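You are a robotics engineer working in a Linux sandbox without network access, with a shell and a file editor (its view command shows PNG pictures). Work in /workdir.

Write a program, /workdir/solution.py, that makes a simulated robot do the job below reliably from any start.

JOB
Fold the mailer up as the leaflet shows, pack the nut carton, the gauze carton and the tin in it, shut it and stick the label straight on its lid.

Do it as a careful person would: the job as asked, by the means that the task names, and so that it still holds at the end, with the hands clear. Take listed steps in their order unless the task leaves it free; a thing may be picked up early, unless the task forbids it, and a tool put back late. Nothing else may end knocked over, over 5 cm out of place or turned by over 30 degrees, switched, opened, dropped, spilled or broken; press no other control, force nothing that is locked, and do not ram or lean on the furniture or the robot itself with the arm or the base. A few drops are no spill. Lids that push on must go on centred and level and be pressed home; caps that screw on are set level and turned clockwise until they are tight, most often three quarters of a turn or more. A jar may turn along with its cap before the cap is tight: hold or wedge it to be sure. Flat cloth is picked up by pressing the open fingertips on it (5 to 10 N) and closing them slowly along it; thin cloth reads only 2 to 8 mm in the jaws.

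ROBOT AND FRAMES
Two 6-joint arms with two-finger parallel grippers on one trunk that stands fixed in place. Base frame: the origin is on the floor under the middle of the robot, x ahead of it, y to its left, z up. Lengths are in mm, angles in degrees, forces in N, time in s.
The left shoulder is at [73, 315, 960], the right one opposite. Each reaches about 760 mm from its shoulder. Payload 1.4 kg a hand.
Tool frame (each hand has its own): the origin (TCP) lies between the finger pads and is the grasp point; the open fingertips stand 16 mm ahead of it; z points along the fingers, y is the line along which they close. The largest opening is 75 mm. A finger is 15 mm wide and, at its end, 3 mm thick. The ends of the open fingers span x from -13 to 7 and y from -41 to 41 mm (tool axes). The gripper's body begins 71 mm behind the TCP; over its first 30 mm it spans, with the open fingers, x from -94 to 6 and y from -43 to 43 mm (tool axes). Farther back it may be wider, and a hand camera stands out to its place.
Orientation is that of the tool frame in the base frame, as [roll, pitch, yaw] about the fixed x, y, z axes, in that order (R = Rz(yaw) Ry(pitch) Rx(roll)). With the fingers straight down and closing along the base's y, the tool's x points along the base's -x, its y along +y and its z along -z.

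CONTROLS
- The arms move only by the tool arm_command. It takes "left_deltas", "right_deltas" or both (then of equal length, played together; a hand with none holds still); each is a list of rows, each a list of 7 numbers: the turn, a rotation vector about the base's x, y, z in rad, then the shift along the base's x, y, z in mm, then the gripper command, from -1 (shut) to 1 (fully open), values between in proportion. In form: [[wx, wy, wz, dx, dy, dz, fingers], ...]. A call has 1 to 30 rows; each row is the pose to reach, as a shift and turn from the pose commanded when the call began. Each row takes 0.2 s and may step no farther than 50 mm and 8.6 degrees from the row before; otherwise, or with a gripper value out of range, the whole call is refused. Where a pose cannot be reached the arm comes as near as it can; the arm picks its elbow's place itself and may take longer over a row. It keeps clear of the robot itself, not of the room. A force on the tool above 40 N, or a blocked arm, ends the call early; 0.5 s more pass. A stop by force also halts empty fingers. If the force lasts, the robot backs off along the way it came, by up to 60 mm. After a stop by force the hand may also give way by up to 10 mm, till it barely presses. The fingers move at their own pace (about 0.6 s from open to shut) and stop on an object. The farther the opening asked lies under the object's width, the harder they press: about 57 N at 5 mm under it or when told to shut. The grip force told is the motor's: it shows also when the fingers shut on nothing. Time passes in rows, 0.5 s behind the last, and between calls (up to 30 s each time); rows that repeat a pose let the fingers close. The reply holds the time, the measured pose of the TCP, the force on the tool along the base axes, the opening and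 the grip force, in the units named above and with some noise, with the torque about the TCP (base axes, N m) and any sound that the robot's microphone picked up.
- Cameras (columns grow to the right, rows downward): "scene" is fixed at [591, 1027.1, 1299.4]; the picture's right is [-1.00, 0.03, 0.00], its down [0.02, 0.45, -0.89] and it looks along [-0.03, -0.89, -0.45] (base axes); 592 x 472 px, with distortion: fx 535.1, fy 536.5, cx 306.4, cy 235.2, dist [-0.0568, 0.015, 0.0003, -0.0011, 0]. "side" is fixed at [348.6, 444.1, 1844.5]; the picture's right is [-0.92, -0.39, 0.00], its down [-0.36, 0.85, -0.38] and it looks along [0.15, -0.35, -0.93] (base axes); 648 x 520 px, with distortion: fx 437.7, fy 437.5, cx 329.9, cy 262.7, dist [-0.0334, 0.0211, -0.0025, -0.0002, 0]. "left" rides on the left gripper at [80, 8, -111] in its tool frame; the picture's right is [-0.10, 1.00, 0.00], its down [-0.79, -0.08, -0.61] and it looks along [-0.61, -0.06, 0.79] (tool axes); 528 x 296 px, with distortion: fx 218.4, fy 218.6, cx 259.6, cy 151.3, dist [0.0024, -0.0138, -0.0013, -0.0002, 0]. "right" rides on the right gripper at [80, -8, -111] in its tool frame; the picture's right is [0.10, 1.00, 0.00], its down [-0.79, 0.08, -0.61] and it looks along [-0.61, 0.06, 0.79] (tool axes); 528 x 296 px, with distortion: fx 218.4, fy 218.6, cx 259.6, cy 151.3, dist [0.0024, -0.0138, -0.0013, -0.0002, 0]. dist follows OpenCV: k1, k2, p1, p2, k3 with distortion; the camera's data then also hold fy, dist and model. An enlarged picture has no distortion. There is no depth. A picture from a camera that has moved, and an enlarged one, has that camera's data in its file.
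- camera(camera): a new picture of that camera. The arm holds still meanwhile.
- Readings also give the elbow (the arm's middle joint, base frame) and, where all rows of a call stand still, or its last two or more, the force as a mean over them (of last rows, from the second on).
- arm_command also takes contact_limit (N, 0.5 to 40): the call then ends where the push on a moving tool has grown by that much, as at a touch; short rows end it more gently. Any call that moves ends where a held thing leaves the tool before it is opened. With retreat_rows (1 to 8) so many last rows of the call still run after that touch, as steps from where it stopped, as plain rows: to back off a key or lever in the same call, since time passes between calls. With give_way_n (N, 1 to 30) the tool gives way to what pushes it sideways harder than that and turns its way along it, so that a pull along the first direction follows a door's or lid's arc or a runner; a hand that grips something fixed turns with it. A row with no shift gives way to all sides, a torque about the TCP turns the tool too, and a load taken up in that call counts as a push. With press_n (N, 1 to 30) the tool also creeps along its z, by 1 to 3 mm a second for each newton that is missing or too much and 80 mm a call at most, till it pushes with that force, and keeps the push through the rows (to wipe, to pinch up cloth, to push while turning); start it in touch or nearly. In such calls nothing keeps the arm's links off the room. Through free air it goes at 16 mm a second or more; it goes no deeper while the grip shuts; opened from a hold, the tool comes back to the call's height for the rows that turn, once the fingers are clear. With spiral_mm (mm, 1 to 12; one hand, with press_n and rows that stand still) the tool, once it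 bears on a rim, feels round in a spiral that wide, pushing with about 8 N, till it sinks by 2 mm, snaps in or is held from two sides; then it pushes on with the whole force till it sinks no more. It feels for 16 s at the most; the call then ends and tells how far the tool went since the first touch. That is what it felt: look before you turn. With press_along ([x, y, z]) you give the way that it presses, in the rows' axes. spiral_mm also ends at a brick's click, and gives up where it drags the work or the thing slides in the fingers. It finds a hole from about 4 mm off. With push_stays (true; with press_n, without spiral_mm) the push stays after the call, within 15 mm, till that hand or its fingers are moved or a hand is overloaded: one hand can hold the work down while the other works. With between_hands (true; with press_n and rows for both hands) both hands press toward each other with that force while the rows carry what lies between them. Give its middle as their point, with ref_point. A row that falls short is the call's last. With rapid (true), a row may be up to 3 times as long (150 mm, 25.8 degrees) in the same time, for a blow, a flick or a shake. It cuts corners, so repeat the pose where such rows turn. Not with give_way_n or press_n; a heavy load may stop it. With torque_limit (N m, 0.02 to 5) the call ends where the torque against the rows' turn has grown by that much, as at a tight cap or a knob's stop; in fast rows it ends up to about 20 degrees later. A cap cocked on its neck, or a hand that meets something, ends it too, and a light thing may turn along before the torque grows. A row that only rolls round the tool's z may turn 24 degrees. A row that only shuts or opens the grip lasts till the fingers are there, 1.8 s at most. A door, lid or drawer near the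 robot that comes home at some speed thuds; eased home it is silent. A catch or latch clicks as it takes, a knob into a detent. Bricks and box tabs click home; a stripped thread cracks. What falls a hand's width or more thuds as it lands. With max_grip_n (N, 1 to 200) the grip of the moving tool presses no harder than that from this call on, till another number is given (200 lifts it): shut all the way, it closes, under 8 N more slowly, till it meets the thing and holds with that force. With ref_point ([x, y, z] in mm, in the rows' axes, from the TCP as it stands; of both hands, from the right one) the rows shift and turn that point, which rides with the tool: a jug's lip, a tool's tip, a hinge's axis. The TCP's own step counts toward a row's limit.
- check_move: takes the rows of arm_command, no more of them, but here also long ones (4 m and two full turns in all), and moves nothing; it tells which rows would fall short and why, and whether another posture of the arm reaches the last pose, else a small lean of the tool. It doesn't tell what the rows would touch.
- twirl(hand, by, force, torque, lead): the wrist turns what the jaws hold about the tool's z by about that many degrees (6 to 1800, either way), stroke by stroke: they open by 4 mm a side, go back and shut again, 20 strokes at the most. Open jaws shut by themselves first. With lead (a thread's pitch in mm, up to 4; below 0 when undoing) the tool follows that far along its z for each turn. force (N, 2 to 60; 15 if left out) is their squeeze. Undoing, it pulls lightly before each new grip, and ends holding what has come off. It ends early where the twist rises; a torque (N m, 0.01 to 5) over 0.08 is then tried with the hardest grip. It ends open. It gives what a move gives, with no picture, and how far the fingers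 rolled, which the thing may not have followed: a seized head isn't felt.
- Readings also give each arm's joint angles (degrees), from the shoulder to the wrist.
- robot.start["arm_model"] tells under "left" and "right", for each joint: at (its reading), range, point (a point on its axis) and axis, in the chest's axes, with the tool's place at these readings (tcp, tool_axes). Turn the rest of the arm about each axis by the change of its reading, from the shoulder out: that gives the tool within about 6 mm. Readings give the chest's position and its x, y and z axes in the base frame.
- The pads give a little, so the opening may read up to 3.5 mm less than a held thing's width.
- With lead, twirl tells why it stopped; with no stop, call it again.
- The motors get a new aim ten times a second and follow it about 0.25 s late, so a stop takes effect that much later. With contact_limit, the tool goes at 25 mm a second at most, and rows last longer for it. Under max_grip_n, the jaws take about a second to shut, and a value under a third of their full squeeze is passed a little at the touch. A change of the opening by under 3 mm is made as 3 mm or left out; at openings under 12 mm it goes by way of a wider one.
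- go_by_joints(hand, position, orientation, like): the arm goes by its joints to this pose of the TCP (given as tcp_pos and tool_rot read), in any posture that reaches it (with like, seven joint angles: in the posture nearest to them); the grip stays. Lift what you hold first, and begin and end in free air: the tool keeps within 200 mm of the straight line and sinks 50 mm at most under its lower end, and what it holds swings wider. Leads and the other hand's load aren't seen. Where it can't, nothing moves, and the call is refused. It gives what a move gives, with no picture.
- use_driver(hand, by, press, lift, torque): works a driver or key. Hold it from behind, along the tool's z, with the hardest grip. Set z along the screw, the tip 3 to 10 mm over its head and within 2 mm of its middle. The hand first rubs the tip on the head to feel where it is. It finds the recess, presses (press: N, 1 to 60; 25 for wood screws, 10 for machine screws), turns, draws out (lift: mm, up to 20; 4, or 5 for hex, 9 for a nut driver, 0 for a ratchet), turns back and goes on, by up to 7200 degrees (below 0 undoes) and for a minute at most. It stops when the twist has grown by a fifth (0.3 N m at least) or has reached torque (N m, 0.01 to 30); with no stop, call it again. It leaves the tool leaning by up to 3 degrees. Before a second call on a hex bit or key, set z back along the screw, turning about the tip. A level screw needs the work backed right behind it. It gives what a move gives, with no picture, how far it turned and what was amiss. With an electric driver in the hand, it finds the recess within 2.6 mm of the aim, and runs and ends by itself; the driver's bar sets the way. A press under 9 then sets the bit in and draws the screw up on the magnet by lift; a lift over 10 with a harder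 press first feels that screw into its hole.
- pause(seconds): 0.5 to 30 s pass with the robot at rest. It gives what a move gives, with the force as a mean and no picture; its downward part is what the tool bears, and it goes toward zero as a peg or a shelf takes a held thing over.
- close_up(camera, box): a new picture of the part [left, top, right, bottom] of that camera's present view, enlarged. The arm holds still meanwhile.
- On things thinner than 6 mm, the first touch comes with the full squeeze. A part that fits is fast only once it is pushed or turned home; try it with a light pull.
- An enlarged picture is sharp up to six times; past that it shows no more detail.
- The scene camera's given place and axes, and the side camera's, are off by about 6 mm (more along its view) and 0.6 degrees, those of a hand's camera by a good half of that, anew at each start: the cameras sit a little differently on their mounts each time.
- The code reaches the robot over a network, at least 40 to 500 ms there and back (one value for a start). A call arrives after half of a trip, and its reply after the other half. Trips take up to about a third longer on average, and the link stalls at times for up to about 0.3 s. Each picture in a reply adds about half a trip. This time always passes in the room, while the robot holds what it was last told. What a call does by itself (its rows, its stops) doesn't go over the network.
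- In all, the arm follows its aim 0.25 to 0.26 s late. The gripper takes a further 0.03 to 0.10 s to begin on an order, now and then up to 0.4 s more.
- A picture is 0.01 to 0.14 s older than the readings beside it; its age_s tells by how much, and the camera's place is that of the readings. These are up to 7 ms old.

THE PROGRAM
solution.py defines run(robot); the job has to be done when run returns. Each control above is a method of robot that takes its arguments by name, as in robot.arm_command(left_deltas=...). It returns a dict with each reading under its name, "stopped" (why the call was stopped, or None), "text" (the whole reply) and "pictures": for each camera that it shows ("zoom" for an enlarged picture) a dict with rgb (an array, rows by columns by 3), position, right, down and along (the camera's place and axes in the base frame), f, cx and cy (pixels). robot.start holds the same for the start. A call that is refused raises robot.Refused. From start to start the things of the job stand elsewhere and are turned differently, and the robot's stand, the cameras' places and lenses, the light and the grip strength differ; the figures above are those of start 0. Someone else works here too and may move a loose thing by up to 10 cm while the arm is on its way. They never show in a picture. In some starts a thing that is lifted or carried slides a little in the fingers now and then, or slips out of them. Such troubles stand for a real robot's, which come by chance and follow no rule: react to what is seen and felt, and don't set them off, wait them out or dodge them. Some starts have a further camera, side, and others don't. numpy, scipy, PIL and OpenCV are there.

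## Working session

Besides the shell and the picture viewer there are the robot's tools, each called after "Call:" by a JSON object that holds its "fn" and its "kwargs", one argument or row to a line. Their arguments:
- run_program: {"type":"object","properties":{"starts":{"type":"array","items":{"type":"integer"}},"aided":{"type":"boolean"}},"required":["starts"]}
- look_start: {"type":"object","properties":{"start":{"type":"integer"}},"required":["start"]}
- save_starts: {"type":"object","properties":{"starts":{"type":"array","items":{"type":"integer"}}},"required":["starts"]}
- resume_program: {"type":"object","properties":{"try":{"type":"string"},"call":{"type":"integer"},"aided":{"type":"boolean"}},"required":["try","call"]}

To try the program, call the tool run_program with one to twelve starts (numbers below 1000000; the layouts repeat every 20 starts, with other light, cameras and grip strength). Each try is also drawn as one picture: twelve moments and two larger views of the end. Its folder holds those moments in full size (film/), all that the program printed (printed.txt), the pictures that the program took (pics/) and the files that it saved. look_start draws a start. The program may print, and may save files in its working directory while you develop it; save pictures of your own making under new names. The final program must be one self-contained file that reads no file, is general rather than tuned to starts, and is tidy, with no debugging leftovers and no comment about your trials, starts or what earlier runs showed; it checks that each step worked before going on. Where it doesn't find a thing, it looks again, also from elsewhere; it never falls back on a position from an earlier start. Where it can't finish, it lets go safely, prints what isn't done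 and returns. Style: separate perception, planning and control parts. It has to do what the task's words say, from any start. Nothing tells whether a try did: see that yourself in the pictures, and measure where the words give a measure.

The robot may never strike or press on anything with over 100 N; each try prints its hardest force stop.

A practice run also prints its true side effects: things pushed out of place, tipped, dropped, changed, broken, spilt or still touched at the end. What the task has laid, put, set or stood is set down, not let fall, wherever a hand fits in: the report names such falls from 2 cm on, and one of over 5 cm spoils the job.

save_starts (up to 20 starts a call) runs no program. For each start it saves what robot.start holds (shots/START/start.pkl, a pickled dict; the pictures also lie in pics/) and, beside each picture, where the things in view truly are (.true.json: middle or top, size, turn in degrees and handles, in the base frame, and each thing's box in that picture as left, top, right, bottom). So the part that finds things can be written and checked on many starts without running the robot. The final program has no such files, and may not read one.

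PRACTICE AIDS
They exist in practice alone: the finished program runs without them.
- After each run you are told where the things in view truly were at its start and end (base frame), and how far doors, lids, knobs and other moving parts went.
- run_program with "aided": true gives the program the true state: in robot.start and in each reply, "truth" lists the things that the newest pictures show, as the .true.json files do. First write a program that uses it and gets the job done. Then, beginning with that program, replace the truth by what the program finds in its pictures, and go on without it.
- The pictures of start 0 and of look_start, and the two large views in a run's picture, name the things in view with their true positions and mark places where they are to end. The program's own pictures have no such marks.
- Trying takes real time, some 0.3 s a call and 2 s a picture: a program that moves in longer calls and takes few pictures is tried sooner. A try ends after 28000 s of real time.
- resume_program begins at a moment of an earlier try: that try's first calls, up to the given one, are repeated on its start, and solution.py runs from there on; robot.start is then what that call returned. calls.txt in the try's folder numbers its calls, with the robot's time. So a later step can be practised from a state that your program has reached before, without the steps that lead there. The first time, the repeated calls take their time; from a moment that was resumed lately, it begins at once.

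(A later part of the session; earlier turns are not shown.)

```bash
cd /workdir && cat src/plan.py
```

```text
BEAM_FRONT, BEAM_TOP = 166.0, 862.0
HAND_MARGINS = vec(*[0, 2, 5, 7] * 2, 8, 8, 10, 8, 8)
DRAG_PRESS, PRY_GAP, GRIP_DEPTH = 8.0, 66.0, 20.0
FINGER_BACK, PALM = vec(-14, 0, 1), vec(6, 0, -56)
HOME, BOX_PLACE = vec(385, 0, -89), vec(406, 10, -78)
ACROSS = {'L': -1, 'R': 1}
OTHER = {'left': 'right', 'right': 'left'}


class Failed(Exception):
    """A step could not be done."""


class Moved(Failed):
    """A thing is no longer where it was seen."""


class Goal:
    """A true tool pose to pass through: the opening there, a force to push with, the folds expected by then and the
    panels that the fingers are meant to touch; alone, if the other hand has left by then; snug, by how much the
    usual margins are cut."""

    def __init__(self, pose, gap=None, push=(0, 0, 0), folds=None, touch=(), alone=False, snug=0):
        self.pose, self.gap, self.push = pose, gap, vec(*push)
        self.folds, self.touch, self.alone, self.snug = folds or {}, touch, alone, snug


def thinned(points, cell):
    return points[np.unique(np.round(points / cell).astype(int), axis=0, return_index=True)[1]]


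def filled(solid, cell):
    """Points spread through a convex solid."""
    size = np.linalg.norm(np.ptp(solid, axis=0))
    shares = np.linspace(0, 1, int(size / cell) + 2)[:, None, None, None]
    return thinned((solid[:, None] * shares + solid[None] * (1 - shares)).reshape(-1, 3), cell)


class Shape:
    """Convex solids that move together."""

    def __init__(self, solids, cell):
        planes = [np.unique(ConvexHull(s).equations.round(4), axis=0) for s in solids]
        self.solids, self.planes = solids, np.vstack(planes)
        self.first = np.cumsum([0] + [len(p) for p in planes[:-1]])
        self.points = thinned(np.vstack([filled(s, cell) for s in solids]), cell)
        self.low, self.high = self.points.min(0) - 50, self.points.max(0) + 50

    def distances(self, pose, cloud):
        """From each solid to the nearest point of the cloud, 50 mm at most."""
        local = apply(inverse(pose), cloud)
        local = local[((local > self.low) & (local < self.high)).all(1)]
        if not len(local):
            return np.full(len(self.first), 50.0)
        heights = self.planes[:, :3] @ local.T + self.planes[:, 3:]
        return np.minimum([part.max(0).min() for part in np.split(heights, self.first[1:])], 50)


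@lru_cache(None)
def hand_shape(hand, gap):
    return Shape(hand_solids(hand, gap), 12)


FINGER_POINTS = np.vstack([filled(hand_solids('left', 0)[k], 1.5) for k in (0, 1, 4, 5)])
ARM_SHAPES = [(link, Shape([solid], 25)) for link, solid in ARM_SOLIDS]


def _panel_points():
    grid = np.mgrid[-240:241:8, -128:297:8].reshape(2, -1).T
    points = {}
    for index, name in enumerate(PANELS):
        flat = np.vstack([grid[off_outline(name, grid) < 0], EDGE_POINT[EDGE_PANEL == index]])
        points[name] = np.column_stack([flat, np.full(len(flat), CARD / 2)])
    return points


PANEL_POINTS = _panel_points()


def foremost(R, direction, gap=0.0):
    """The point of the fingertips (tool frame) that leads when the tool, turned by R, goes this way."""
    corners = np.array([(x, k * (gap / 2 + y), 16) for x in (-3, 6) for y in (0, 2) for k in (-1, 1)])
    weights = np.exp(2 * corners @ (R.T @ unit(direction)))
    return weights @ corners / weights.sum()


def placed(R, point, part=TIP):
    """The tool pose that brings this part of the tool to a point."""
    return frame(R, point - R @ part)


def fan(R, leans=(0,), swings=(0,), twists=(0,), weights=(1, 1, 1)):
    """Orientations round R, each with a cost: leant about its x, swung about the closing line, twisted about the
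    fingers; and each of them also half a turn round."""
    out = []
    for angles in product(leans, swings, twists):
        turned = R @ rot((1, 0, 0), angles[0]) @ rot((0, 1, 0), angles[1]) @ rot(UP, angles[2])
        cost = np.dot(weights, np.square(angles)) / 900
        out += [(cost, turned), (cost, turned * (-1, -1, 1))]
    return out


def facing(z, y):
    """Tool orientation with the fingers along z, closing along y."""
    return aim(z, np.cross(y, z))


def elbow_room(shape, frames, arms):
    """What is left over the margin to the other arm; it counts for less than room elsewhere."""
    return 0.5 * min(shape.distances(frames[6], arms).min() - 8,
                     *(part.distances(frames[link], arms)[0] - 8 for link, part in ARM_SHAPES[1:]))


def beam_room(points):
    return np.maximum(points[:, 0] - BEAM_FRONT, points[:, 2] - BEAM_TOP).min()


class Planner:
    """Finds hand orientations and ways that are in reach and clear of everything."""

    def __init__(self, world, laden):
        self.world, self.solids, self.things, self.laden = world, {}, {}, laden
        self.random = np.random.default_rng(0)

    def avoid(self, name, solid):
        self.solids[name], self.things[name] = solid, filled(solid, np.ptp(solid, axis=0).max() / 14)

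    def table_room(self, places):
        """For each place (x, y, yaw), how far the flat blank stays from the other things."""
        taken, origin = np.zeros((700, 700), np.uint8), vec(-200, -700)
        for solid in self.solids.values():
            cv2.fillConvexPoly(taken, cv2.convexHull(np.round((solid[:, :2] - origin) / 2).astype(np.int32)), 1)
        taken[:, :int(BEAM_FRONT - 40 - origin[0]) // 2] = 1
        free = 2 * (cv2.distanceTransform(1 - taken, cv2.DIST_L2, 5) - cv2.distanceTransform(taken, cv2.DIST_L2, 5))
        x, y, turn = places[..., 0], places[..., 1], np.radians(places[..., 2])
        c, s, room = np.cos(turn), np.sin(turn), np.inf
        for u, v in thinned(EDGE_POINT, 9):
            cells = np.clip(np.round((np.stack([x + c * u - s * v, y + s * u + c * v], -1) - origin) / 2), 0, 699).astype(int)
            room = np.minimum(room, free[cells[..., 1], cells[..., 0]])
        return room

    def home(self):
        """The best place (x, y, yaw) to fold the blank in."""
        places = HOME + np.moveaxis(np.mgrid[-10:16:5, -120:121:3, -12:13:2], 0, -1).reshape(-1, 3)
        room = self.table_room(places)
        cost = np.square((places - HOME) / (10, 100, 4)).sum(1) + np.maximum(0, 5 - room) ** 2 / 6 + np.maximum(0, 1 - room / 30)
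        return places[cost.argmin()]

    def way_home(self, home, table_edge):
        """Places through which the blank can be dragged home, from where it lies."""
        cell, first = vec(15, 15, 7.5), (-4, -18, -24)
        places = home + cell * (np.moveaxis(np.indices((22, 37, 49)), 0, -1) + first)
        cost = 1 + np.maximum(0, 20 - self.table_room(places)) ** 2 / 40 + np.maximum(0, places[..., 0] - 450) / 60
        cost += np.maximum(0, table_edge + 90 - places[..., 0] + 45 * np.sin(np.radians(places[..., 2])))
        now = self.world.x[[0, 1, 5]] - home
        start = tuple(np.clip(np.round(vec(*now[:2], wrap(now[2])) / cell) - first, 0, np.subtract(cost.shape, 1)).astype(int))
        steps = [(step, np.linalg.norm(step)) for step in product((-1, 0, 1), repeat=3) if any(step)]
        todo, onward = [(0.0, tuple(-i for i in first), None)], {}
        while start not in onward:
            total, node, towards = heappop(todo)
            if node not in onward:
                onward[node] = towards
                for step, length in steps:
                    near = tuple(a + b for a, b in zip(node, step))
                    if near not in onward and all(0 <= i < n for i, n in zip(near, cost.shape)):
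                        heappush(todo, (total + length * cost[near], near, node))
        way, node = [self.world.ground], onward[start] or start
        while node:
            way.append(flat_frame(*places[node]))
            node = onward[node]
        return way

    def packing_place(self, hand, name, pose):
        """A place for the mailer in which this hand can pack the item; the present one, if that will do."""
        def cost(place):
            with suppress(Failed):
                return self.choose(hand, *packing(self.world, name, pose, place))[0]
            return np.inf
        now, rightmost = self.world.x[[0, 1, 5]], self.solids['feeder'][:, 1].max() + 150
        if cost(now) < 3.5 or within_walls(self.world, pose):
            return now
        places = [vec(x, max(y, rightmost), yaw) for y in (BOX_PLACE[1], -30, -70) for x, yaw in (BOX_PLACE[::2], (392, -88))]
        return min([now] + places, key=lambda place: max(cost(place), 2))

    def mailer_cloud(self, folds=None, panels=PANELS):
        frames = self.world.panels(**(folds or {}))
        cloud = np.vstack([np.zeros((0, 3))] + [apply(frames[name], PANEL_POINTS[name]) for name in panels])
        return cloud[cloud[:, 2] > TABLE + 4]

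    def commanded(self, hand, q, push):
        """The joint angles that the robot is told, and checks for collisions with itself."""
        return q - self.world.x[self.world.at[hand]][:6] + (strain(hand, q, push) if push is not None and push.any() else 0)

    def arm_cloud(self, hand, pose, gap, push=None):
        points, q = hand_shape(hand, round(gap)).points, joints_for(hand, pose)
        if q is None:
            return apply(pose, points)
        parts = []
        for frames in link_frames(hand, q), link_frames(hand, self.commanded(hand, q, push)):
            parts += [apply(frames[6], points)] + [apply(frames[link], shape.points) for link, shape in ARM_SHAPES]
        return thinned(np.vstack(parts), 12)

    def swept(self, hand, goals):
        return thinned(np.vstack([self.arm_cloud(hand, g.pose, g.gap, g.push) for g in goals]), 12)

    def room(self, folds=None, without=()):
        return np.vstack([self.mailer_cloud(folds, [p for p in PANELS if p not in without]), *self.things.values()])

    def joint_room(self, hand, q, push=None):
        """How many degrees the tightest joint has left while it pushes."""
        both = np.array([self.commanded(hand, q, None), self.commanded(hand, q, push)])
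        return min((both - LIMITS[:, 0]).min(), (LIMITS[:, 1] - both).min(), both[:, 2].min() - 25) - 3

    def reaches(self, hand, pose):
        q = joints_for(hand, pose)
        return q is not None and self.joint_room(hand, q) > -2

    def clearance(self, hand, q, gap, room, arms, tips=None):
        """What is left over the margins round the arm. Fingertips may touch unless they are given a margin."""
        frames, shape = link_frames(hand, q), hand_shape(hand, round(gap))
        heights = np.array([(solid @ frames[6][2, :3]).min() for solid in shape.solids]) + frames[6][2, 3] - TABLE - CARD
        left = np.minimum(shape.distances(frames[6], room), heights)
        if tips is None:
            left[[0, 4]] = 50
        left = (left - np.maximum(HAND_MARGINS, tips or 0)).min()
        if tips and hand in self.laden:
            tip = apply(frames[6], TIP)
            left = min(left, np.linalg.norm(room - tip, axis=1).min(initial=tip[2] - TABLE) - 50)
        own = np.vstack([apply(frames[6], shape.points)] + [apply(frames[k], s.points) for k, s in ARM_SHAPES[1:]])
        left = min(left, beam_room(own) - 8)
        for link, part in ARM_SHAPES:
            left = min(left, part.distances(frames[link], room[::4] if link > 1 else own[:len(shape.points)])[0] - (6 if link > 1 else 15))
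        return min(left, elbow_room(shape, frames, arms))

    def rate(self, hand, goals, arms, rooms, limit=np.inf):
        """What these goals cost for want of room; infinite if they are out of reach, collide or cost over the limit."""
        joints = [joints_for(hand, g.pose) for g in goals]
        if not goals or any(q is None or self.joint_room(hand, q) < 0 for q in joints):
            return np.inf
        slack = min(self.joint_room(hand, q, g.push) for q, g in zip(joints, goals))
        cost, tight = np.inf if slack < 0 else max(0, 1 - slack / 8) ** 2, 0.0
        for q, goal in sorted(zip(joints, goals), key=lambda _: self.random.random()):
            if cost + tight >= limit:
                return np.inf
            key = (*goal.folds.items(), *goal.touch)
            if key not in rooms:
                rooms[key] = self.room(goal.folds, goal.touch), self.mailer_cloud(goal.folds, goal.touch)
            room, touched = rooms[key]
            touched = touched[(touched - goal.pose[:3, 3]) @ goal.pose[:3, 2] < -38]
            left = goal.snug + self.clearance(hand, q, goal.gap, np.vstack([room, touched]), arms[:0] if goal.alone else arms)
            if goal.push.any():
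                told = link_frames(hand, self.commanded(hand, q, goal.push))
                left = min(left, elbow_room(hand_shape(hand, round(goal.gap)), told, arms),
                           beam_room(apply(told[6], hand_shape(hand, round(goal.gap)).points)))
            tight = max(tight, np.inf if left < -4 else 2 * max(0, 1 - left / 8) ** 2 + 2 * max(0, -left))
        return cost + tight

    def choose(self, hand, options, path, arms=np.zeros((0, 3))):
        """Of options (cost, *arguments), the one whose path(*arguments) is cheapest, counting want of room. Returns its
        cost and its goals. A list of paths is gone through in turn, the options being orientations."""
        if isinstance(path, list):
            return self.chain(hand, options, path, arms)
        rooms, best = {}, (np.inf, None)
        for cost, *arguments in sorted(options, key=lambda option: option[0]):
            if cost >= best[0]:
                break
            goals = path(*arguments)
            cost += self.rate(hand, goals, arms, rooms, best[0] - cost)
            if cost < best[0]:
                best = cost, goals
        if best[1] is None:
            raise Failed(f'no clear pose for the {hand} hand')
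        return best

    def chain(self, hand, turns, stages, arms):
        """Best-first search for an orientation at each stage that differs little from the one before."""
        flat, order = np.array([R.ravel() for _, R in turns]), count()
        todo = sorted((cost, next(order), 0, i, [], False) for i, (cost, _) in enumerate(turns))
        rooms, rated, passed = {}, set(), 0
        while todo and passed < 1500:
            cost, _, stage, i, goals, known = heappop(todo)
            if known and stage == len(stages) - 1:
                return cost / len(stages) + 1, goals
            if known:
                passed += 1
                angles = np.degrees(np.arccos(np.clip((flat @ flat[i] - 1) / 2, -1, 1)))
                for k in np.flatnonzero(angles < 19):
                    heappush(todo, (cost + turns[k][0] + (angles[k] / 25) ** 2 - 1, next(order), stage + 1, k, goals, False))
            elif (stage, i) not in rated:
                rated.add((stage, i))
                more = stages[stage](turns[i][1])
                cost += self.rate(hand, more, arms, rooms)
                if cost < np.inf:
                    heappush(todo, (cost, next(order), stage, i, goals + more, True))
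        raise Failed(f'the {hand} hand gets no farther than stage {max(rated)[0]} of its stroke')

    def route(self, hand, start, end, gap, arms):
< truncated lines 300-484 >
...           return []
        if i == len(arc) - 1:
            return [goal] + leaving(goal, F, inward, depth, 10 + lever / 8)
        return [goal] if i else leaving(goal, F, inward, depth, 10)[::-1] + [goal]
    turns = fan(facing(G @ pointing, G[:, 1]), leans, range(-36, 37, 12), range(-84, 85, 14), weights)
    return turns, [partial(stage, i) for i in range(len(arc))]


GRIPS = {'front': ('front', 38, -94, 37), 'back': ('lid', 58, 210, 52), 'tuck': ('tuck', -5, 255, 42)}


def grasping(world, hand, wall, states):
    """The fingers take a wall from above (the back wall by the lid), on the hand's own side, and carry it through
    these states."""
    panel, x, y, lean = GRIPS[wall]
    F, k = world.panels()[panel], -SIDE[hand]

    def path(R, inward, before):
        pose, touch = placed(R, apply(F, (k * (x - inward), y, CARD / 2))), tuple(carried_by(panel))
        goals = [Goal(pose @ frame(p=-back * UP), 36, touch=touch) for back in (before, 0)]
        poses = carrying(world, pose, panel, [{}] + states)[1:]
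        return goals + [Goal(P, 0, folds=folds, touch=touch, alone=True) for P, folds in zip(poses, states)]
    along = F[:3, :2] @ (-k * np.tan(np.radians(lean)), -np.sign(y))
    turns = fan(facing(along, F[:3, 2]), swings=range(-15, 16, 5), weights=(0, 5, 0))
    return [(cost + inward / 12 + (60 - before) / 20, R, inward, before)
            for (cost, R), inward, before in product(turns, (0, 12, 24, 36), (60, 42))], path


def turning(world, name, angle):
    """The shut fingertips take an ear or a wing round its upright crease and ease it back."""
    k, m, G, now = ACROSS[name[-1]], -1 if name.startswith('front') else 1, world.ground[:3, :3], world.folds[name]
    xs, y, most = ((129, 129), 186, 1.5) if name.startswith('wing') else ((116, 121), 90, 1.0)

    def stage(a, force, end, R):
        F = world.panels(**{name: a})[name]
        pose = behind(F, name, (np.interp(a, (70, 130), xs) * k, y * m), (0, -m), 0, R)
        if pose is None or -apply(inverse(F) @ pose, foremost(R, F[:3, 2]))[2] > 8:
            return []
        goal = Goal(pose, 0, force * F[:3, 2], {name: a}, (name,))
        return ([goal] + leaving(goal, F, (0, -m), 30, 14))[::end] if end else [goal]
    stages = [partial(stage, a, min(most, (a - now) / 25), -1 if a == now else 0)
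              for a in np.linspace(now, angle, int((angle - now) / 15) + 2)]
    stages += [partial(stage, a, 0, int(a == 90)) for a in (130, 110, 90)]
    return fan(facing(G @ (-.4 * k, .2 + .2 * m, -1), G[:, 1]), range(-27, 28, 9), range(-27, 28, 9), range(-84, 85, 12), (.3, .3, .05)), stages


def raising(world, tag):
    """While the mailer is rolled away from it, one finger's pad gets far under a side flap, and raises it as the mailer
    comes down."""
    k, G, name = ACROSS[tag], world.ground[:3, :3], 'outer' + tag
    now, panel = world.folds[name], 'inner' + tag
    lift = max(0, 37 - now) * 145 / (233 + resting_edge(world.folds, 'RL'[k > 0]))
    angles = [*np.linspace(now, 88, int((88 - now) / 11) + 2), 70, 52]

    def stage(i, R):
        folds = {name: angles[i], 'roll': -k * lift * max(0, 1 - i / 4)}
        F, outside = world.panels(**folds)[panel], np.sign(k * G[:, 0] @ R[:, 1])
        pose, gap = behind(F, panel, (k * 233, -10), (-k, 0), 46, R, outside), max(30, 66 - 9 * i)
        if pose is None or -F[:3, 2] @ R[:, 2] > 0.6:
            return []
        force = np.interp(i, (0, 1, 3, 5), (0, 2, 2.2, 1)) * (i < len(angles) - 2)
        goal = Goal(pose @ frame(p=(0, -outside * gap / 2, 0)), gap, force * F[:3, 2], folds, (name, 'top' + tag, panel))
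        off = [Goal(frame(p=F[:3, :3] @ (k * out, 0, -9)) @ goal.pose, gap + 8, folds=folds, touch=goal.touch) for out in (0, 66)]
        return off[::-1] * (i == 0) + [goal] + off * (i == len(angles) - 1)
    turns = fan(facing(G @ (-k, .45, -1), G @ (1, 0, -k)), range(-24, 25, 6), range(-24, 25, 6), (0,), (1, .5, 0))
    return turns, [partial(stage, i) for i in range(len(angles))]


def rolling(world, tag):
    """One finger rolls the inner wall of a raised side flap over and down; if it has been rolled before, the other finger
    first rights the outer wall. The last goals have the double wall between the fingers, the palm on its ridge, and
    the hand clear of it."""
    k, G, inward = ACROSS[tag], world.ground, (-ACROSS[tag], 0)
    outer, _, inner = creases = [name + tag for name in ('outer', 'top', 'inner')]
    touch, shut = (*creases, 'front_ear' + tag, 'back_ear' + tag), dict.fromkeys(creases, 90)
    now = min(world.folds[outer], 85)
    begun = [now, *(np.clip(world.folds[name], 0, 70) for name in creases[1:])]

    def righting(angle, R):
        frames, outside = world.panels(**{outer: angle}), np.sign(k * G[:3, 0] @ R[:, 1])
        pose = behind(frames[outer], outer, (k * 159, -10), inward, 14, R, outside)
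        if pose is None or apply(inverse(frames[inner]) @ pose, TIP - (0, outside * 54, 0))[2] > 18:
            return []
        goal = Goal(pose @ frame(p=(0, -outside * 27, 0)), 54, (angle > now) * frames[outer][:3, 2], {outer: angle}, touch)
        off = [Goal(goal.pose @ frame(p=(0, 4 * outside, -back)), 54, touch=touch) for back in (60, 0)]
        return [goal] if angle > now else off + [goal]

    def turning_over(total, R):
        folds = {name: np.clip(total - 90 * i - sum(begun[i + 1:]), begun[i], 90) for i, name in enumerate(creases)}
        F, across = world.panels(**folds)[inner], k * G[:3, 0] @ R[:, 1]
        depth = np.interp(total, (135, 195), (36, 25))
        pose = behind(F, inner, (k * 233, -10), inward, depth, R, -np.sign(across))
        if pose is None or (total > 215 and abs(across) < 0.99):
            return []
        gap = np.clip(99 - k * apply(inverse(G) @ pose, TIP)[0], 0, 75) if total > 100 else 0
        force = np.interp(total, (90, 120, 150), (1, 4.5, 2)) * (total > sum(begun))
        goal = Goal(pose @ frame(p=(0, np.sign(across) * gap / 2, 0)), gap, force * F[:3, 2], folds, touch)
        return [goal] if force else leaving(goal, F, inward, depth, 20)[::-1] + [goal]

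    def straddling(R):
        seated = placed(R, apply(G, (k * 84.8, -33, 75)), PALM)
        height = apply(seated, foremost(R, -UP))[2] - TABLE
        if abs(G[:3, 0] @ R[:, 1]) < 0.99 or R[2, 0] > -0.4:
            return []
        return [Goal(pose, gap, folds=shut, touch=touch, snug=snug) for pose, gap, snug in
                ((frame(p=max(4, 24 - height) * UP) @ seated, 34, 4), (seated, 9, 8), (seated @ frame(p=-100 * UP), 34, 0))]
    turns = fan(facing(G[:3, :3] @ (0, .6, -1), G[:3, 0]), range(-54, 55, 9), range(-24, 25, 6), (0,), (.2, .5, 0))
    if sum(world.folds[name] for name in creases) > 255:
        return turns, lambda R: straddling(R)[-1:] + straddling(R)
    rise = np.linspace(now, 90, int((90 - now) / 13) + 2).tolist()
    stages = [partial(righting, a) if sum(begun[1:]) > 50 else partial(turning_over, sum([a] + begun[1:])) for a in rise]
    stages += [partial(turning_over, total) for total in np.linspace(105, 250, 11) if total > 95 + sum(begun[1:])]
    return turns, stages + [straddling]


def holding(world, hand, spots, force, states):
    """The shut fingertips press a flat panel on the table, at one of these spots (cost, x, y), while the mailer goes
    through these states."""
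    inward, rocked = world.ground[:3, 0] * SIDE[hand], world.panels()['base']
    turns = fan(facing(0.3 * inward - UP, world.ground[:3, 1]), range(-45, 46, 15), range(-36, 37, 12), (-45, 0, 45, 90),
                (.5, .5, .01))

    def path(R, spot):
        p, part = apply(world.ground, (*spot, CARD)), foremost(R, -UP)
        above = p + max(0, apply(rocked, (*spot, 0))[2] - TABLE) * UP
        goals = [Goal(placed(R, above - 30 * R[:, 2], part), 0), Goal(placed(R, above + 6 * UP, part), 0),
                 Goal(placed(R, p - UP, part), 0, folds=states[0])]
        return goals + [Goal(placed(R, p, part), 0, -force * UP, folds) for folds in states]
    return [(cost + more + max(0, R[:, 0] @ inward), R, spot) for cost, R in turns for more, *spot in spots], path


BERTHS = {'gauze carton': (27, 29), 'tin': (29, -17), 'nut carton': (-32, 3)}
WAYS_IN = {'gauze carton': ((23, 24), (24, 25)), 'tin': ((-20, -14), (21, -22)), 'nut carton': ((-28, 3), (-30, 3))}
HELD_AHEAD = {'gauze carton': -11, 'tin': 1, 'nut carton': -6}


def within_walls(world, pose):
    return all(np.abs(apply(inverse(world.ground), pose[:3, 3]))[:2] < (78, 50))


def packing(world, name, pose, place=None):
    """The fingers take an item, which stands in this pose, by its sides, lower it into the mailer where there is room
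    and bring it to its berth just above the floor."""
    folds = {} if place is None else {'place': tuple(place)}
    floor = (flat_frame(*place) if folds else world.ground) @ frame(p=CARD * UP)
    width, ahead, spots = ITEMS[name][0], HELD_AHEAD[name], (*WAYS_IN[name], BERTHS[name])
    first, slack = (90, 14) if within_walls(world, pose) else (45, 22)

    def path(lean, more, turn):
        take = pose @ frame(rot(UP, turn)) @ reaching_in(lean + more, 0, ahead)
        entry, via, end = (floor @ reaching_in(lean, x, y + ahead) for x, y in spots)
        goals = [(take, up, width + slack) for up in (first, 20, 0)] + [(take, max(first, 50), width)]
        goals += [(entry, up, width) for up in (90, 24, 6)] + [(via, 6, width), (end, 0, width + 6)]
        return [Goal(frame(p=up * UP) @ P, gap, folds=folds, snug=6) for P, up, gap in goals]
    lean = np.interp(np.mean(spots, 0)[1] + ahead, (-18, -3, 5, 17), (26, 34, 38, 40))
    turns = range(0, 360, 15) if name == 'tin' else (0, 180)
    return [(abs(off) / 4 + abs(more) / 3, lean + off, more, turn)
            for off, more, turn in product((-2, 0, 2), (-12, -6, 0, 7, 14), turns)], path


def reaching_in(lean, x, y):
    """The pose, over a floor, of fingers that close along its x and lean towards its front."""
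    R = aim(rot((1, 0, 0), lean) @ -UP, (0, -1, 0))
    return placed(R, vec(x, y, 3.5), foremost(R, -UP))


def pressing(world, hand, x, y, z, gap, force, lean, states=({},)):
    """The fingertips, lined up across the mailer and leaning to the hand's side, bear on a spot from above."""
    G = world.ground
    p = apply(G, (x, y, z))

    def path(R):
        part = foremost(R, -UP, gap)
        goals = [Goal(placed(R, p + up * UP, part), gap) for up in (30, 5)]
        return goals + [Goal(placed(R, p, part), gap, -force * UP, folds) for folds in states]
    down = G[:3, :3] @ (SIDE[hand] * np.tan(np.radians(lean)), 0, -1)
    return fan(facing(down, G[:3, 0]), range(-10, 11, 5), range(-30, 31, 10), weights=(9, 1, 0)), path


def closing(world, hand, spot, angles, force):
    """The shut fingertips stay on one spot of the lid and push it through these angles."""
    G = world.ground[:3, :3]

    def stage(i, R):
        folds = dict(lid=angles[i])
        F = world.panels(**folds)['lid']
        pose = placed(R, apply(F, (*spot, 0)), foremost(R, F[:3, 2]))
        local = apply(inverse(F) @ pose, FINGER_POINTS)
        sunk = local[off_outline('lid', local) <= 0, 2].max(initial=0)
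        if sunk > (8 if angles[i] < 40 else 1):
            return []
        goal = Goal(frame(p=-sunk * F[:3, 2]) @ pose, 0, force * F[:3, 2] * (angles[i] > angles[max(0, i - 1)]), folds, ('lid', 'tuck'))
        off = [Goal(frame(p=-14 * F[:3, 2]) @ goal.pose @ frame(p=-back * UP), 0, folds=folds) for back in (0, 30)]
        return off[::-1] * (i == 0) + [goal] + off * (i == len(angles) - 1)
    turns = fan(facing(G @ (0.4 * SIDE[hand], 0.2, -1), G[:, 0]), range(-32, 33, 8), range(-24, 25, 8), range(-75, 76, 15), (.3, .1, .05))
    return turns, [partial(stage, i) for i in range(len(angles))]


def flap_folds(y, z):
    """The folds of lid and tuck flap that bring the flap's edge to this place over the upright mailer."""
    lid, flap = 103.8, 63.4
    chord = vec(54.1 - y, z - 72.6)
    tuck = np.arccos(np.clip((chord @ chord - lid ** 2 - flap ** 2) / (2 * lid * flap), -1, 1))
    lean = np.arctan2(*chord) - np.arctan2(flap * np.sin(tuck), lid + flap * np.cos(tuck))
    return dict(back=90, lid=np.degrees(lean), tuck=np.degrees(tuck))


def tucking(world, hand):
    """The backs of the shut fingers push the tuck flap's edge towards the lid's hinge, so that the lid rises, until it
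    is over the inside; there they dip behind the front wall, like a shoehorn."""
    G = world.ground
    _, y0, z0 = apply(inverse(G) @ world.panels()['tuck'], (0, 292.4, CARD / 2))
    track = [(y0, z0)] * 3 + list(np.linspace((y0, z0), (-48, 100), 5)[1:]) + [(-33, 99), (-33, 81)]
    offs = [(-20, 50), (-12, 0)] + [(0, 0)] * (len(track) - 2)

    def path(R):
        goals = [Goal(placed(R, apply(G, (20 * SIDE[hand], y + dy, z + dz)), FINGER_BACK), 0,
                      min(2.0, (y - y0) / 5) * G[:3, 1], flap_folds(y, z), ('tuck',), snug=3)
                 for (y, z), (dy, dz) in zip(track, offs)]
        goals[-1].pose = about(apply(goals[-1].pose, TIP), G[:3, 0], 6) @ goals[-1].pose
        return goals
    leant = aim(G[:3, :3] @ rot((1, 0, 0), 35) @ -UP, -G[:3, 1])
    return fan(leant, range(-20, 21, 10), (-4, 0, 4), weights=(1, 20, 0))[::2], path


LABEL_SPOT, LABEL_HOLD, LABEL_DROOP = vec(15, 2, 72), 31.0, 6.0
LAYING_SLOPES = [(abs(slope - 32) / 4, slope) for slope in range(28, 47, 2)]


def peeling(world, label):
    """The fingers, sloping down to it, pinch the label's overhanging end by its faces and lift it off the feeder, in
    a grip in which they can also lay it."""
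    def path(swing, slope, side, laid):
        R = rot((-1, 0, 0), slope) @ rot(UP, swing) @ facing((0, 1, 0), side * UP)
        pinch = label @ placed(R, vec(np.interp(swing, (-80, -25, 25, 80), (-18, 0, 0, 18)), -LABEL_HOLD, 0))
        before = frame(p=label[:3, :3] @ rot(UP, swing) @ (0, -36, 0)) @ pinch
        goals = [Goal(before, 22), Goal(pinch, 22), Goal(frame(p=90 * UP) @ pinch, 0)]
        return goals + laying(world, flush_grip(label, pinch))[1](laid)
    return [(abs(swing - 20) / 15 + abs(slope - 30) / 4 + cost, swing, slope, side, laid)
            for swing, slope, side in product(range(-80, 81, 5), (26, 30, 34, 38, 42), (1, -1)) for cost, laid in LAYING_SLOPES[::2]], path


def flush_grip(label, pose):
    """The tool's pose in the label's frame, once fingers that shut in this pose have turned it flush with their pads."""
    grip = inverse(label) @ pose
    return about(apply(grip, TIP), (1, 0, 0), np.degrees(np.arctan2(-grip[2, 2], grip[1, 2]))) @ grip


def laying(world, grip):
    """The fingers, which have this pose in the label's frame, set its far end on the lid and lower the rest."""
    def path(slope):
        track = (-37, 90), (-16, 55), (-20, 40), (-27, 25), (-31, 10)
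        return [Goal(world.ground @ frame(rot((-1, 0, 0), slope), LABEL_SPOT + (0, y, z)) @ frame(p=(0, LABEL_HOLD, 0)) @ grip,
                     0, snug=4) for y, z in track]
    return LAYING_SLOPES, path
```

```bash
cd /workdir && sed -n '/def roll/,/def press(/p' tools/src_088/job.py; grep -h 'wide \|pinch \|palm ' runs/091*/log.txt runs/090*/log.txt runs/089*/log.txt | cut -c1-150 | head -60
```

```text
    def roll(self, hand, tag):
        """Roll a side wall, pinch it while rising, so that its tabs glide over the base, and press them home."""
        rig, world, work = self.rig, self.world, self.plan(hand, rolling(self.world, tag))
        deep, seated = work[-3].pose, work[-2].pose
        self.travel(hand, work[0])
        rig.sounds.clear()
        rig.move({hand: work[1:-2]}, speed=5)
        self.trace('roll', hand)
        rig.move({hand: [Goal(deep, 28), Goal(frame(p=7 * UP) @ deep, 9, 3 * UP)]}, speed=0.8, dwell=4, max_grip_n=200)
        self.trace(f'pinch {rig.opening(hand)}', hand)
        for force in 8, 16, 22, 28:
            rig.move({hand: [Goal(frame(p=-force / 2 * UP) @ seated, 9, -force / 2 * UP)]}, speed=3, dwell=2)
            self.trace(f'palm {len(rig.sounds)}', hand)
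            if rig.sounds.count('click') > 1:
                break
        for name, angle in SIDE_WALL.items():
            if rig.sounds.count('click') > 1:
                world.lock(name + tag, angle, 0.5)
            else:
                world.expect(name + tag, angle, 8)
        rig.move({hand: [seated]})
        self.release(hand, 100)

    def press(self, hand, spot, gap, force):
wide 12.2 5.2 l[-84.2 10.3 30. ] e[-0.6 -0.1 0. ] F[-1. -1. -5.] M[1. 5. 5.] -1 3 iL=106 tL=70 B=91
pinch 12.4 3.5 l[-85.2 17.1 37.4] e[0.4 -6.8 -7.4] F[1. -1. -3.] M[2. 6. 4.] -1 3 iL=108
palm 0 8.5 55.0 l[-82.2 21.8 36.1] e[-2.6 -11.5 -22.7] F[-4. -8. 21.] M[4. 12. 2.] -0 0 iL=110
palm 0 8.5 54.8 l[-81.8 19.3 32.3] e[-3. -9. -22.9] F[-3. -8. 27.] M[4. 12. 2.] -0 0
palm 0 8.5 54.9 l[-82.1 18.5 30.7] e[-2.7 -8.2 -24.3] F[-3. -9. 32.] M[4. 12. 2.] -0 0
wide 13.1 4.9 l[-81.2 15.8 33.6] e[-3.6 -5.5 -3.6] F[0. -1. -5.] M[4. 8. 2.] -1 1 iL=103 tL=71
pinch 9.2 9.4 l[-83.2 15.6 33.9] e[-1.6 -5.3 -3.9] F[1. 0. -6.] M[4. 8. 3.] -1 1 iL=111 tL=69
palm 0 9.4 11.8 l[-82.8 14.5 27.6] e[-2. -4.2 -14.1] F[-3. -5. 18.] M[3. 8. 1.] -1 0 iL=101 tL=79
palm 2 9.4 11.1 l[-81.6 14.8 19.7] e[-3.2 -4.5 -10.3] F[-1. -4. 18.] M[3. 8. 1.] -1 0
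wide 13.6 5.3 r[82.5 8.4 29.5] e[2.3 1.9 0.5] F[-1. 1. -6.] M[1. 4. 4.] 0 2 iR=103 feR=90 tR=71 lid=5
pinch 9.7 5.3 r[83.8 16.5 41.5] e[1. -6.2 -11.5] F[0. -1. -2.] M[1. 5. 3.] 0 1 iR=110 tR=69 lid=3
palm 0 10.3 8.7 r[81.6 18.4 28.7] e[3.2 -8.1 -15.2] F[2. -2. 15.] M[0. 6. 1.] 0 0
palm 0 10.3 8.6 r[81.7 18.5 21.7] e[3.1 -8.2 -12.3] F[5. -5. 16.] M[0. 6. 1.] 0 0
palm 0 10.3 8.3 r[82. 18.3 14.3] e[2.8 -8. -7.9] F[2. 0. 17.] M[0. 6. 1.] 0 0
palm 0 10.1 7.3 r[82.3 17.5 13.4] e[2.5 -7.2 -10. ] F[4. 1. 22.] M[0. 6. 1.] 0 0
wide 14.0 0.3 r[81.3 16.6 37.4] e[3.5 -6.3 -7.4] F[1. -0. -3.] M[1. 5. 2.] -0 0
pinch 10.1 0.3 r[83. 16.6 37.1] e[1.8 -6.3 -7.1] F[0. -0. -3.] M[-0. 5. 2.] -0 0
palm 2 9.2 4.8 r[82.3 7.6 16. ] e[2.5 2.7 -2.6] F[1. -0. 9.] M[-0. 5. 1.] -0 0 iR=100 tR=81
wide 13.3 3.2 r[77. 10.3 32.3] e[7.8 0. -2.3] F[-1. -1. -5.] M[-7. 12. 4.] 2 1 iR=124 tR=48
pinch 10.4 9.3 r[78.5 10.4 32.2] e[6.3 -0.1 -2.2] F[-2. -1. 0.] M[-7. 12. 4.] 2 1 tR=53
palm 0 9.7 5.0 r[79.2 12.2 17.5] e[5.6 -1.9 -4. ] F[-1. -2. 8.] M[-7. 12. 1.] 2 0 iR=120 tR=59
palm 0 9.4 3.2 r[79.2 11.3 13.5] e[5.6 -1. -4. ] F[-1. -1. 12.] M[-7. 12. 1.] 2 0 iR=119 tR=61
palm 0 9.4 2.3 r[79.2 10. 12. ] e[5.6 0.3 -5.5] F[-2. -0. 19.] M[-7. 12. 1.] 2 0 iR=116 tR=64
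palm 0 9.4 2.5 r[79.4 8.9 10.5] e[5.4 1.4 -7. ] F[-1. -3. 25.] M[-7. 12. 1.] 2 0 iR=113 beR=90 tR=67
wide 13.7 0.6 r[76.1 14.9 35.1] e[8.7 -4.6 -5.1] F[-1. -1. -4.] M[-8. 11. 2.] 2 0 iR=121 B=90
pinch 9.7 3.4 r[77.9 14.8 35.3] e[6.9 -4.5 -5.3] F[0. -1. -4.] M[-8. 11. 2.] 2 0 tR=57
palm 0 9.7 3.3 r[77.9 16.9 19.6] e[6.9 -6.6 -6.1] F[-1. -1. 8.] M[-8. 11. 1.] 2 0 tR=60
palm 0 9.4 3.5 r[77.4 14.5 13.7] e[7.4 -4.2 -4.3] F[-1. -1. 11.] M[-8. 11. 1.] 2 0 iR=117 tR=62
palm 0 9.4 2.3 r[78. 13.7 12.5] e[6.8 -3.4 -6. ] F[-2. 0. 16.] M[-8. 11. 1.] 2 0 iR=115 tR=65
palm 0 9.4 2.6 r[78.3 12.1 11. ] e[6.5 -1.8 -7.5] F[-1. -1. 22.] M[-8. 11. 1.] 2 0 iR=111 tR=69
wide 13.7 1.0 r[77. 22.6 41.2] e[7.8 -6.5 -8.9] F[-1. -1. -3.] M[-8. 9. 1.] 1 0 iR=118
pinch 9.4 8.3 r[78.6 22.4 41.1] e[6.2 -6.3 -8.8] F[-1. -0. -3.] M[-8. 9. 2.] 1 0 iR=121 tR=57
palm 0 9.4 9.1 r[77.6 23.9 31.4] e[7.2 -7.8 -13.1] F[0. -3. 13.] M[-8. 9. 1.] 1 0 iR=119 tR=60
palm 0 9.4 9.3 r[77.2 24.1 23.9] e[7.6 -8. -9.6] F[-0. -2. 13.] M[-8. 9. 1.] 1 0
palm 0 9.4 8.2 r[78.4 22.5 18.8] e[6.4 -6.4 -7.5] F[0. -1. 15.] M[-8. 9. 1.] 1 0 iR=115 tR=65
palm 0 9.0 8.2 r[78.5 21.8 17.4] e[6.3 -5.7 -9.1] F[-0. -1. 21.] M[-8. 9. 1.] 1 0 iR=113 tR=67
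wide 14.4 1.2 r[79.1 21.2 39.3] e[5.7 -5.1 -7. ] F[-0. -1. -4.] M[-6. 6. 2.] 1 0 iR=119
pinch 9.7 5.1 r[80.9 21. 39. ] e[3.9 -5. -6.7] F[0. -1. -4.] M[-6. 6. 2.] 1 0 iR=122 tR=56
palm 0 9.4 4.0 r[80.1 21.2 23.4] e[4.7 -5.1 -5.1] F[-0. -0. 8.] M[-6. 6. 1.] 1 0 iR=119 tR=60
palm 0 9.4 2.6 r[80.1 19.2 18.7] e[4.7 -3.2 -4.4] F[-1. -1. 11.] M[-6. 6. 1.] 1 0 iR=116 tR=64
palm 0 9.4 3.1 r[80.7 18.3 17. ] e[4.1 -2.3 -5.7] F[-0. -1. 19.] M[-6. 6. 2.] 1 0 iR=112 tR=68
palm 0 9.4 3.7 r[80.8 16.9 15.1] e[4. -0.9 -6.8] F[-0. -3. 24.] M[-6. 6. 2.] 1 0 iR=105 tR=75
wide 15.3 11.6 r[79.4 10.5 31.7] e[5.4 -0.2 -1.7] F[0. -1. -4.] M[-6. 11. 2.] 1 0 iR=96 tR=75 feR=90
pinch 10.0 11.1 r[82. 14.1 36.6] e[2.8 -3.8 -6.6] F[-2. 1. -3.] M[-7. 10. 2.] 1 0 iR=100 tR=80 lid=3
palm 2 9.6 4.9 r[81.1 14.7 20.4] e[3.7 -4.4 -6.9] F[-0. -1. 7.] M[-7. 10. 1.] 1 0 iR=98 tR=82
```

```bash
cd /workdir && for d in runs/088_*; do echo $d; grep -h '^roll \|pinch \|palm ' $d/log.txt | awk '{printf "%s %s %s %s | ", $1,$2,$3,$4} END {print ""}' | cut -c1-420; done
```

```text
runs/088_start40
roll l[-76.7 8.1 26.1] | pinch 8.5 l[-85.9 8.9 | palm 0 l[-86.1 8.8 | palm 0 l[-84.3 6.6 | palm 0 l[-85.1 4.7 | palm 0 l[-85.2 4. | roll l[-86.2 9.3 22.7] | pinch 8.5 l[-85.4 15.8 | palm 2 l[-83.5 14.8 | roll r[75.6 8.1 25.4] | pinch 9.2 r[84.2 9.1 | palm 2 r[84.4 10.7 | 
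runs/088_start41
roll l[-75.4 10. 25.4] | pinch 12.8 l[-83.4 16.4 | palm 2 l[-83.8 18.2 | roll r[73.7 7.6 27. | pinch 10.3 r[83.1 15.3 | palm 2 r[84.1 7.1 | 
runs/088_start42
roll l[-76.4 10.2 23. | pinch 8.5 l[-86.9 10. | palm 0 l[-85.1 16.4 | palm 0 l[-83.8 15.1 | palm 0 l[-84.5 13.2 | palm 0 l[-84.7 12.5 | roll l[-85.2 9.9 22.5] | pinch 8.8 l[-85.6 16.8 | palm 0 l[-84.1 19.9 | palm 2 l[-84.1 17.5 | 
runs/088_start43
roll l[-75.3 9.4 26.5] | pinch 9.4 l[-84.8 10.4 | palm 2 l[-86.1 11.7 | roll r[74.2 10.3 26.1] | pinch 9.0 r[84.7 9.7 | palm 2 r[86. 11.3 | 
runs/088_start45
roll l[-76.2 10.7 25.5] | pinch 8.5 l[-86.4 11.3 | palm 0 l[-86.2 12.1 | palm 0 l[-84.9 10.9 | palm 0 l[-84.6 12.5 | palm 0 l[-85.2 11.2 | roll l[-85.7 10.1 23. | pinch 8.5 l[-85.8 15.6 | palm 0 l[-84.1 14.7 | palm 0 l[-85.7 13.3 | palm 0 l[-85.2 12.3 | palm 0 l[-85.5 11.6 | roll l[-85.4 14.9 24.5] | pinch 9.4 l[-85.9 22.9 | palm 2 l[-83.2 24.5 | roll r[74.4 10.5 26.1] | pinch 8.5 r[84.2 15.1 | palm 2 r[85.2 15.5 | 
runs/088_start46

runs/088_start48
roll l[-74.9 9.8 26.1] | pinch 9.4 l[-85.2 12.7 | palm 2 l[-83.9 10.3 | roll r[72.4 9.2 28.7] | pinch 9.4 r[83.2 11.1 | palm 2 r[82.9 13.1 | 
runs/088_start51
roll l[-75. 8.9 26.1] | pinch 8.9 l[-86.2 10.8 | palm 0 l[-86.2 10.2 | palm 0 l[-84.7 7.9 | palm 0 l[-84.9 7.4 | palm 0 l[-86.6 4.8 | roll l[-85.2 9.5 24.3] | pinch 9.5 l[-85.3 19.1 | palm 2 l[-83.3 20. | roll r[77.2 8.8 22.2] | pinch 9.5 r[85.3 19.3 | palm 2 r[81.5 19.2 | 
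runs/088_start54
roll l[-77. 12.1 26. | pinch 9.4 l[-85.1 11.8 | palm 2 l[-86. 12.8 | roll r[59.5 23. 57.5] | pinch 13.0 r[67.2 25.2 | palm 0 r[67.8 23.3 | palm 0 r[67.6 27.6 | palm 0 r[68.7 28.1 | palm 0 r[70.5 25.4 | roll r[80.8 14.4 25.2] | pinch 10.1 r[81.7 17.8 | palm 0 r[81.6 19.2 | palm 0 r[80.8 17.7 | palm 0 r[81.2 16.7 | palm 0 r[82.5 15.1 | roll r[80.5 14.1 25.8] | pinch 9.4 r[80.4 20.2 | palm 0 r[79.6 20.9 | palm 0 r[79.4 
runs/088_start56
roll l[-76.8 10.6 25.2] | pinch 9.7 l[-84.3 18.6 | palm 2 l[-84. 18.5 | roll r[74.9 8.6 25.3] | pinch 9.2 r[84.9 10.8 | palm 2 r[83.8 12.4 | 
runs/088_start57
roll l[-77.4 9.1 25.1] | pinch 8.6 l[-84.6 17. | palm 0 l[-81.9 21.6 | palm 0 l[-82.2 19.6 | palm 0 l[-82.4 19. | palm 0 l[-82.1 18.2 | roll l[-80.9 13. 25.7] | pinch 8.6 l[-82.6 16.4 | palm 0 l[-82.6 15.4 | palm 0 l[-82.2 13. | palm 0 l[-82.4 12.4 | roll l[-80.7 13.1 25.3] | pinch 8.6 l[-85.6 16.7 | palm 0 l[-84. 15.3 | palm 0 l[-84.4 13. | palm 0 l[-84.4 12.4 | roll l[-84.3 9.7 22.5] | pinch 9.4 l[-85.4 16.7 | palm
runs/088_start58
roll l[-76. 9.3 24.8] | pinch 9.4 l[-85. 10.7 | palm 2 l[-85.5 10. | roll r[73.7 9.5 28.2] | pinch 10.1 r[84.3 11.8 | palm 0 r[83.4 12.5 | palm 2 r[83.2 11.1 | 
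```

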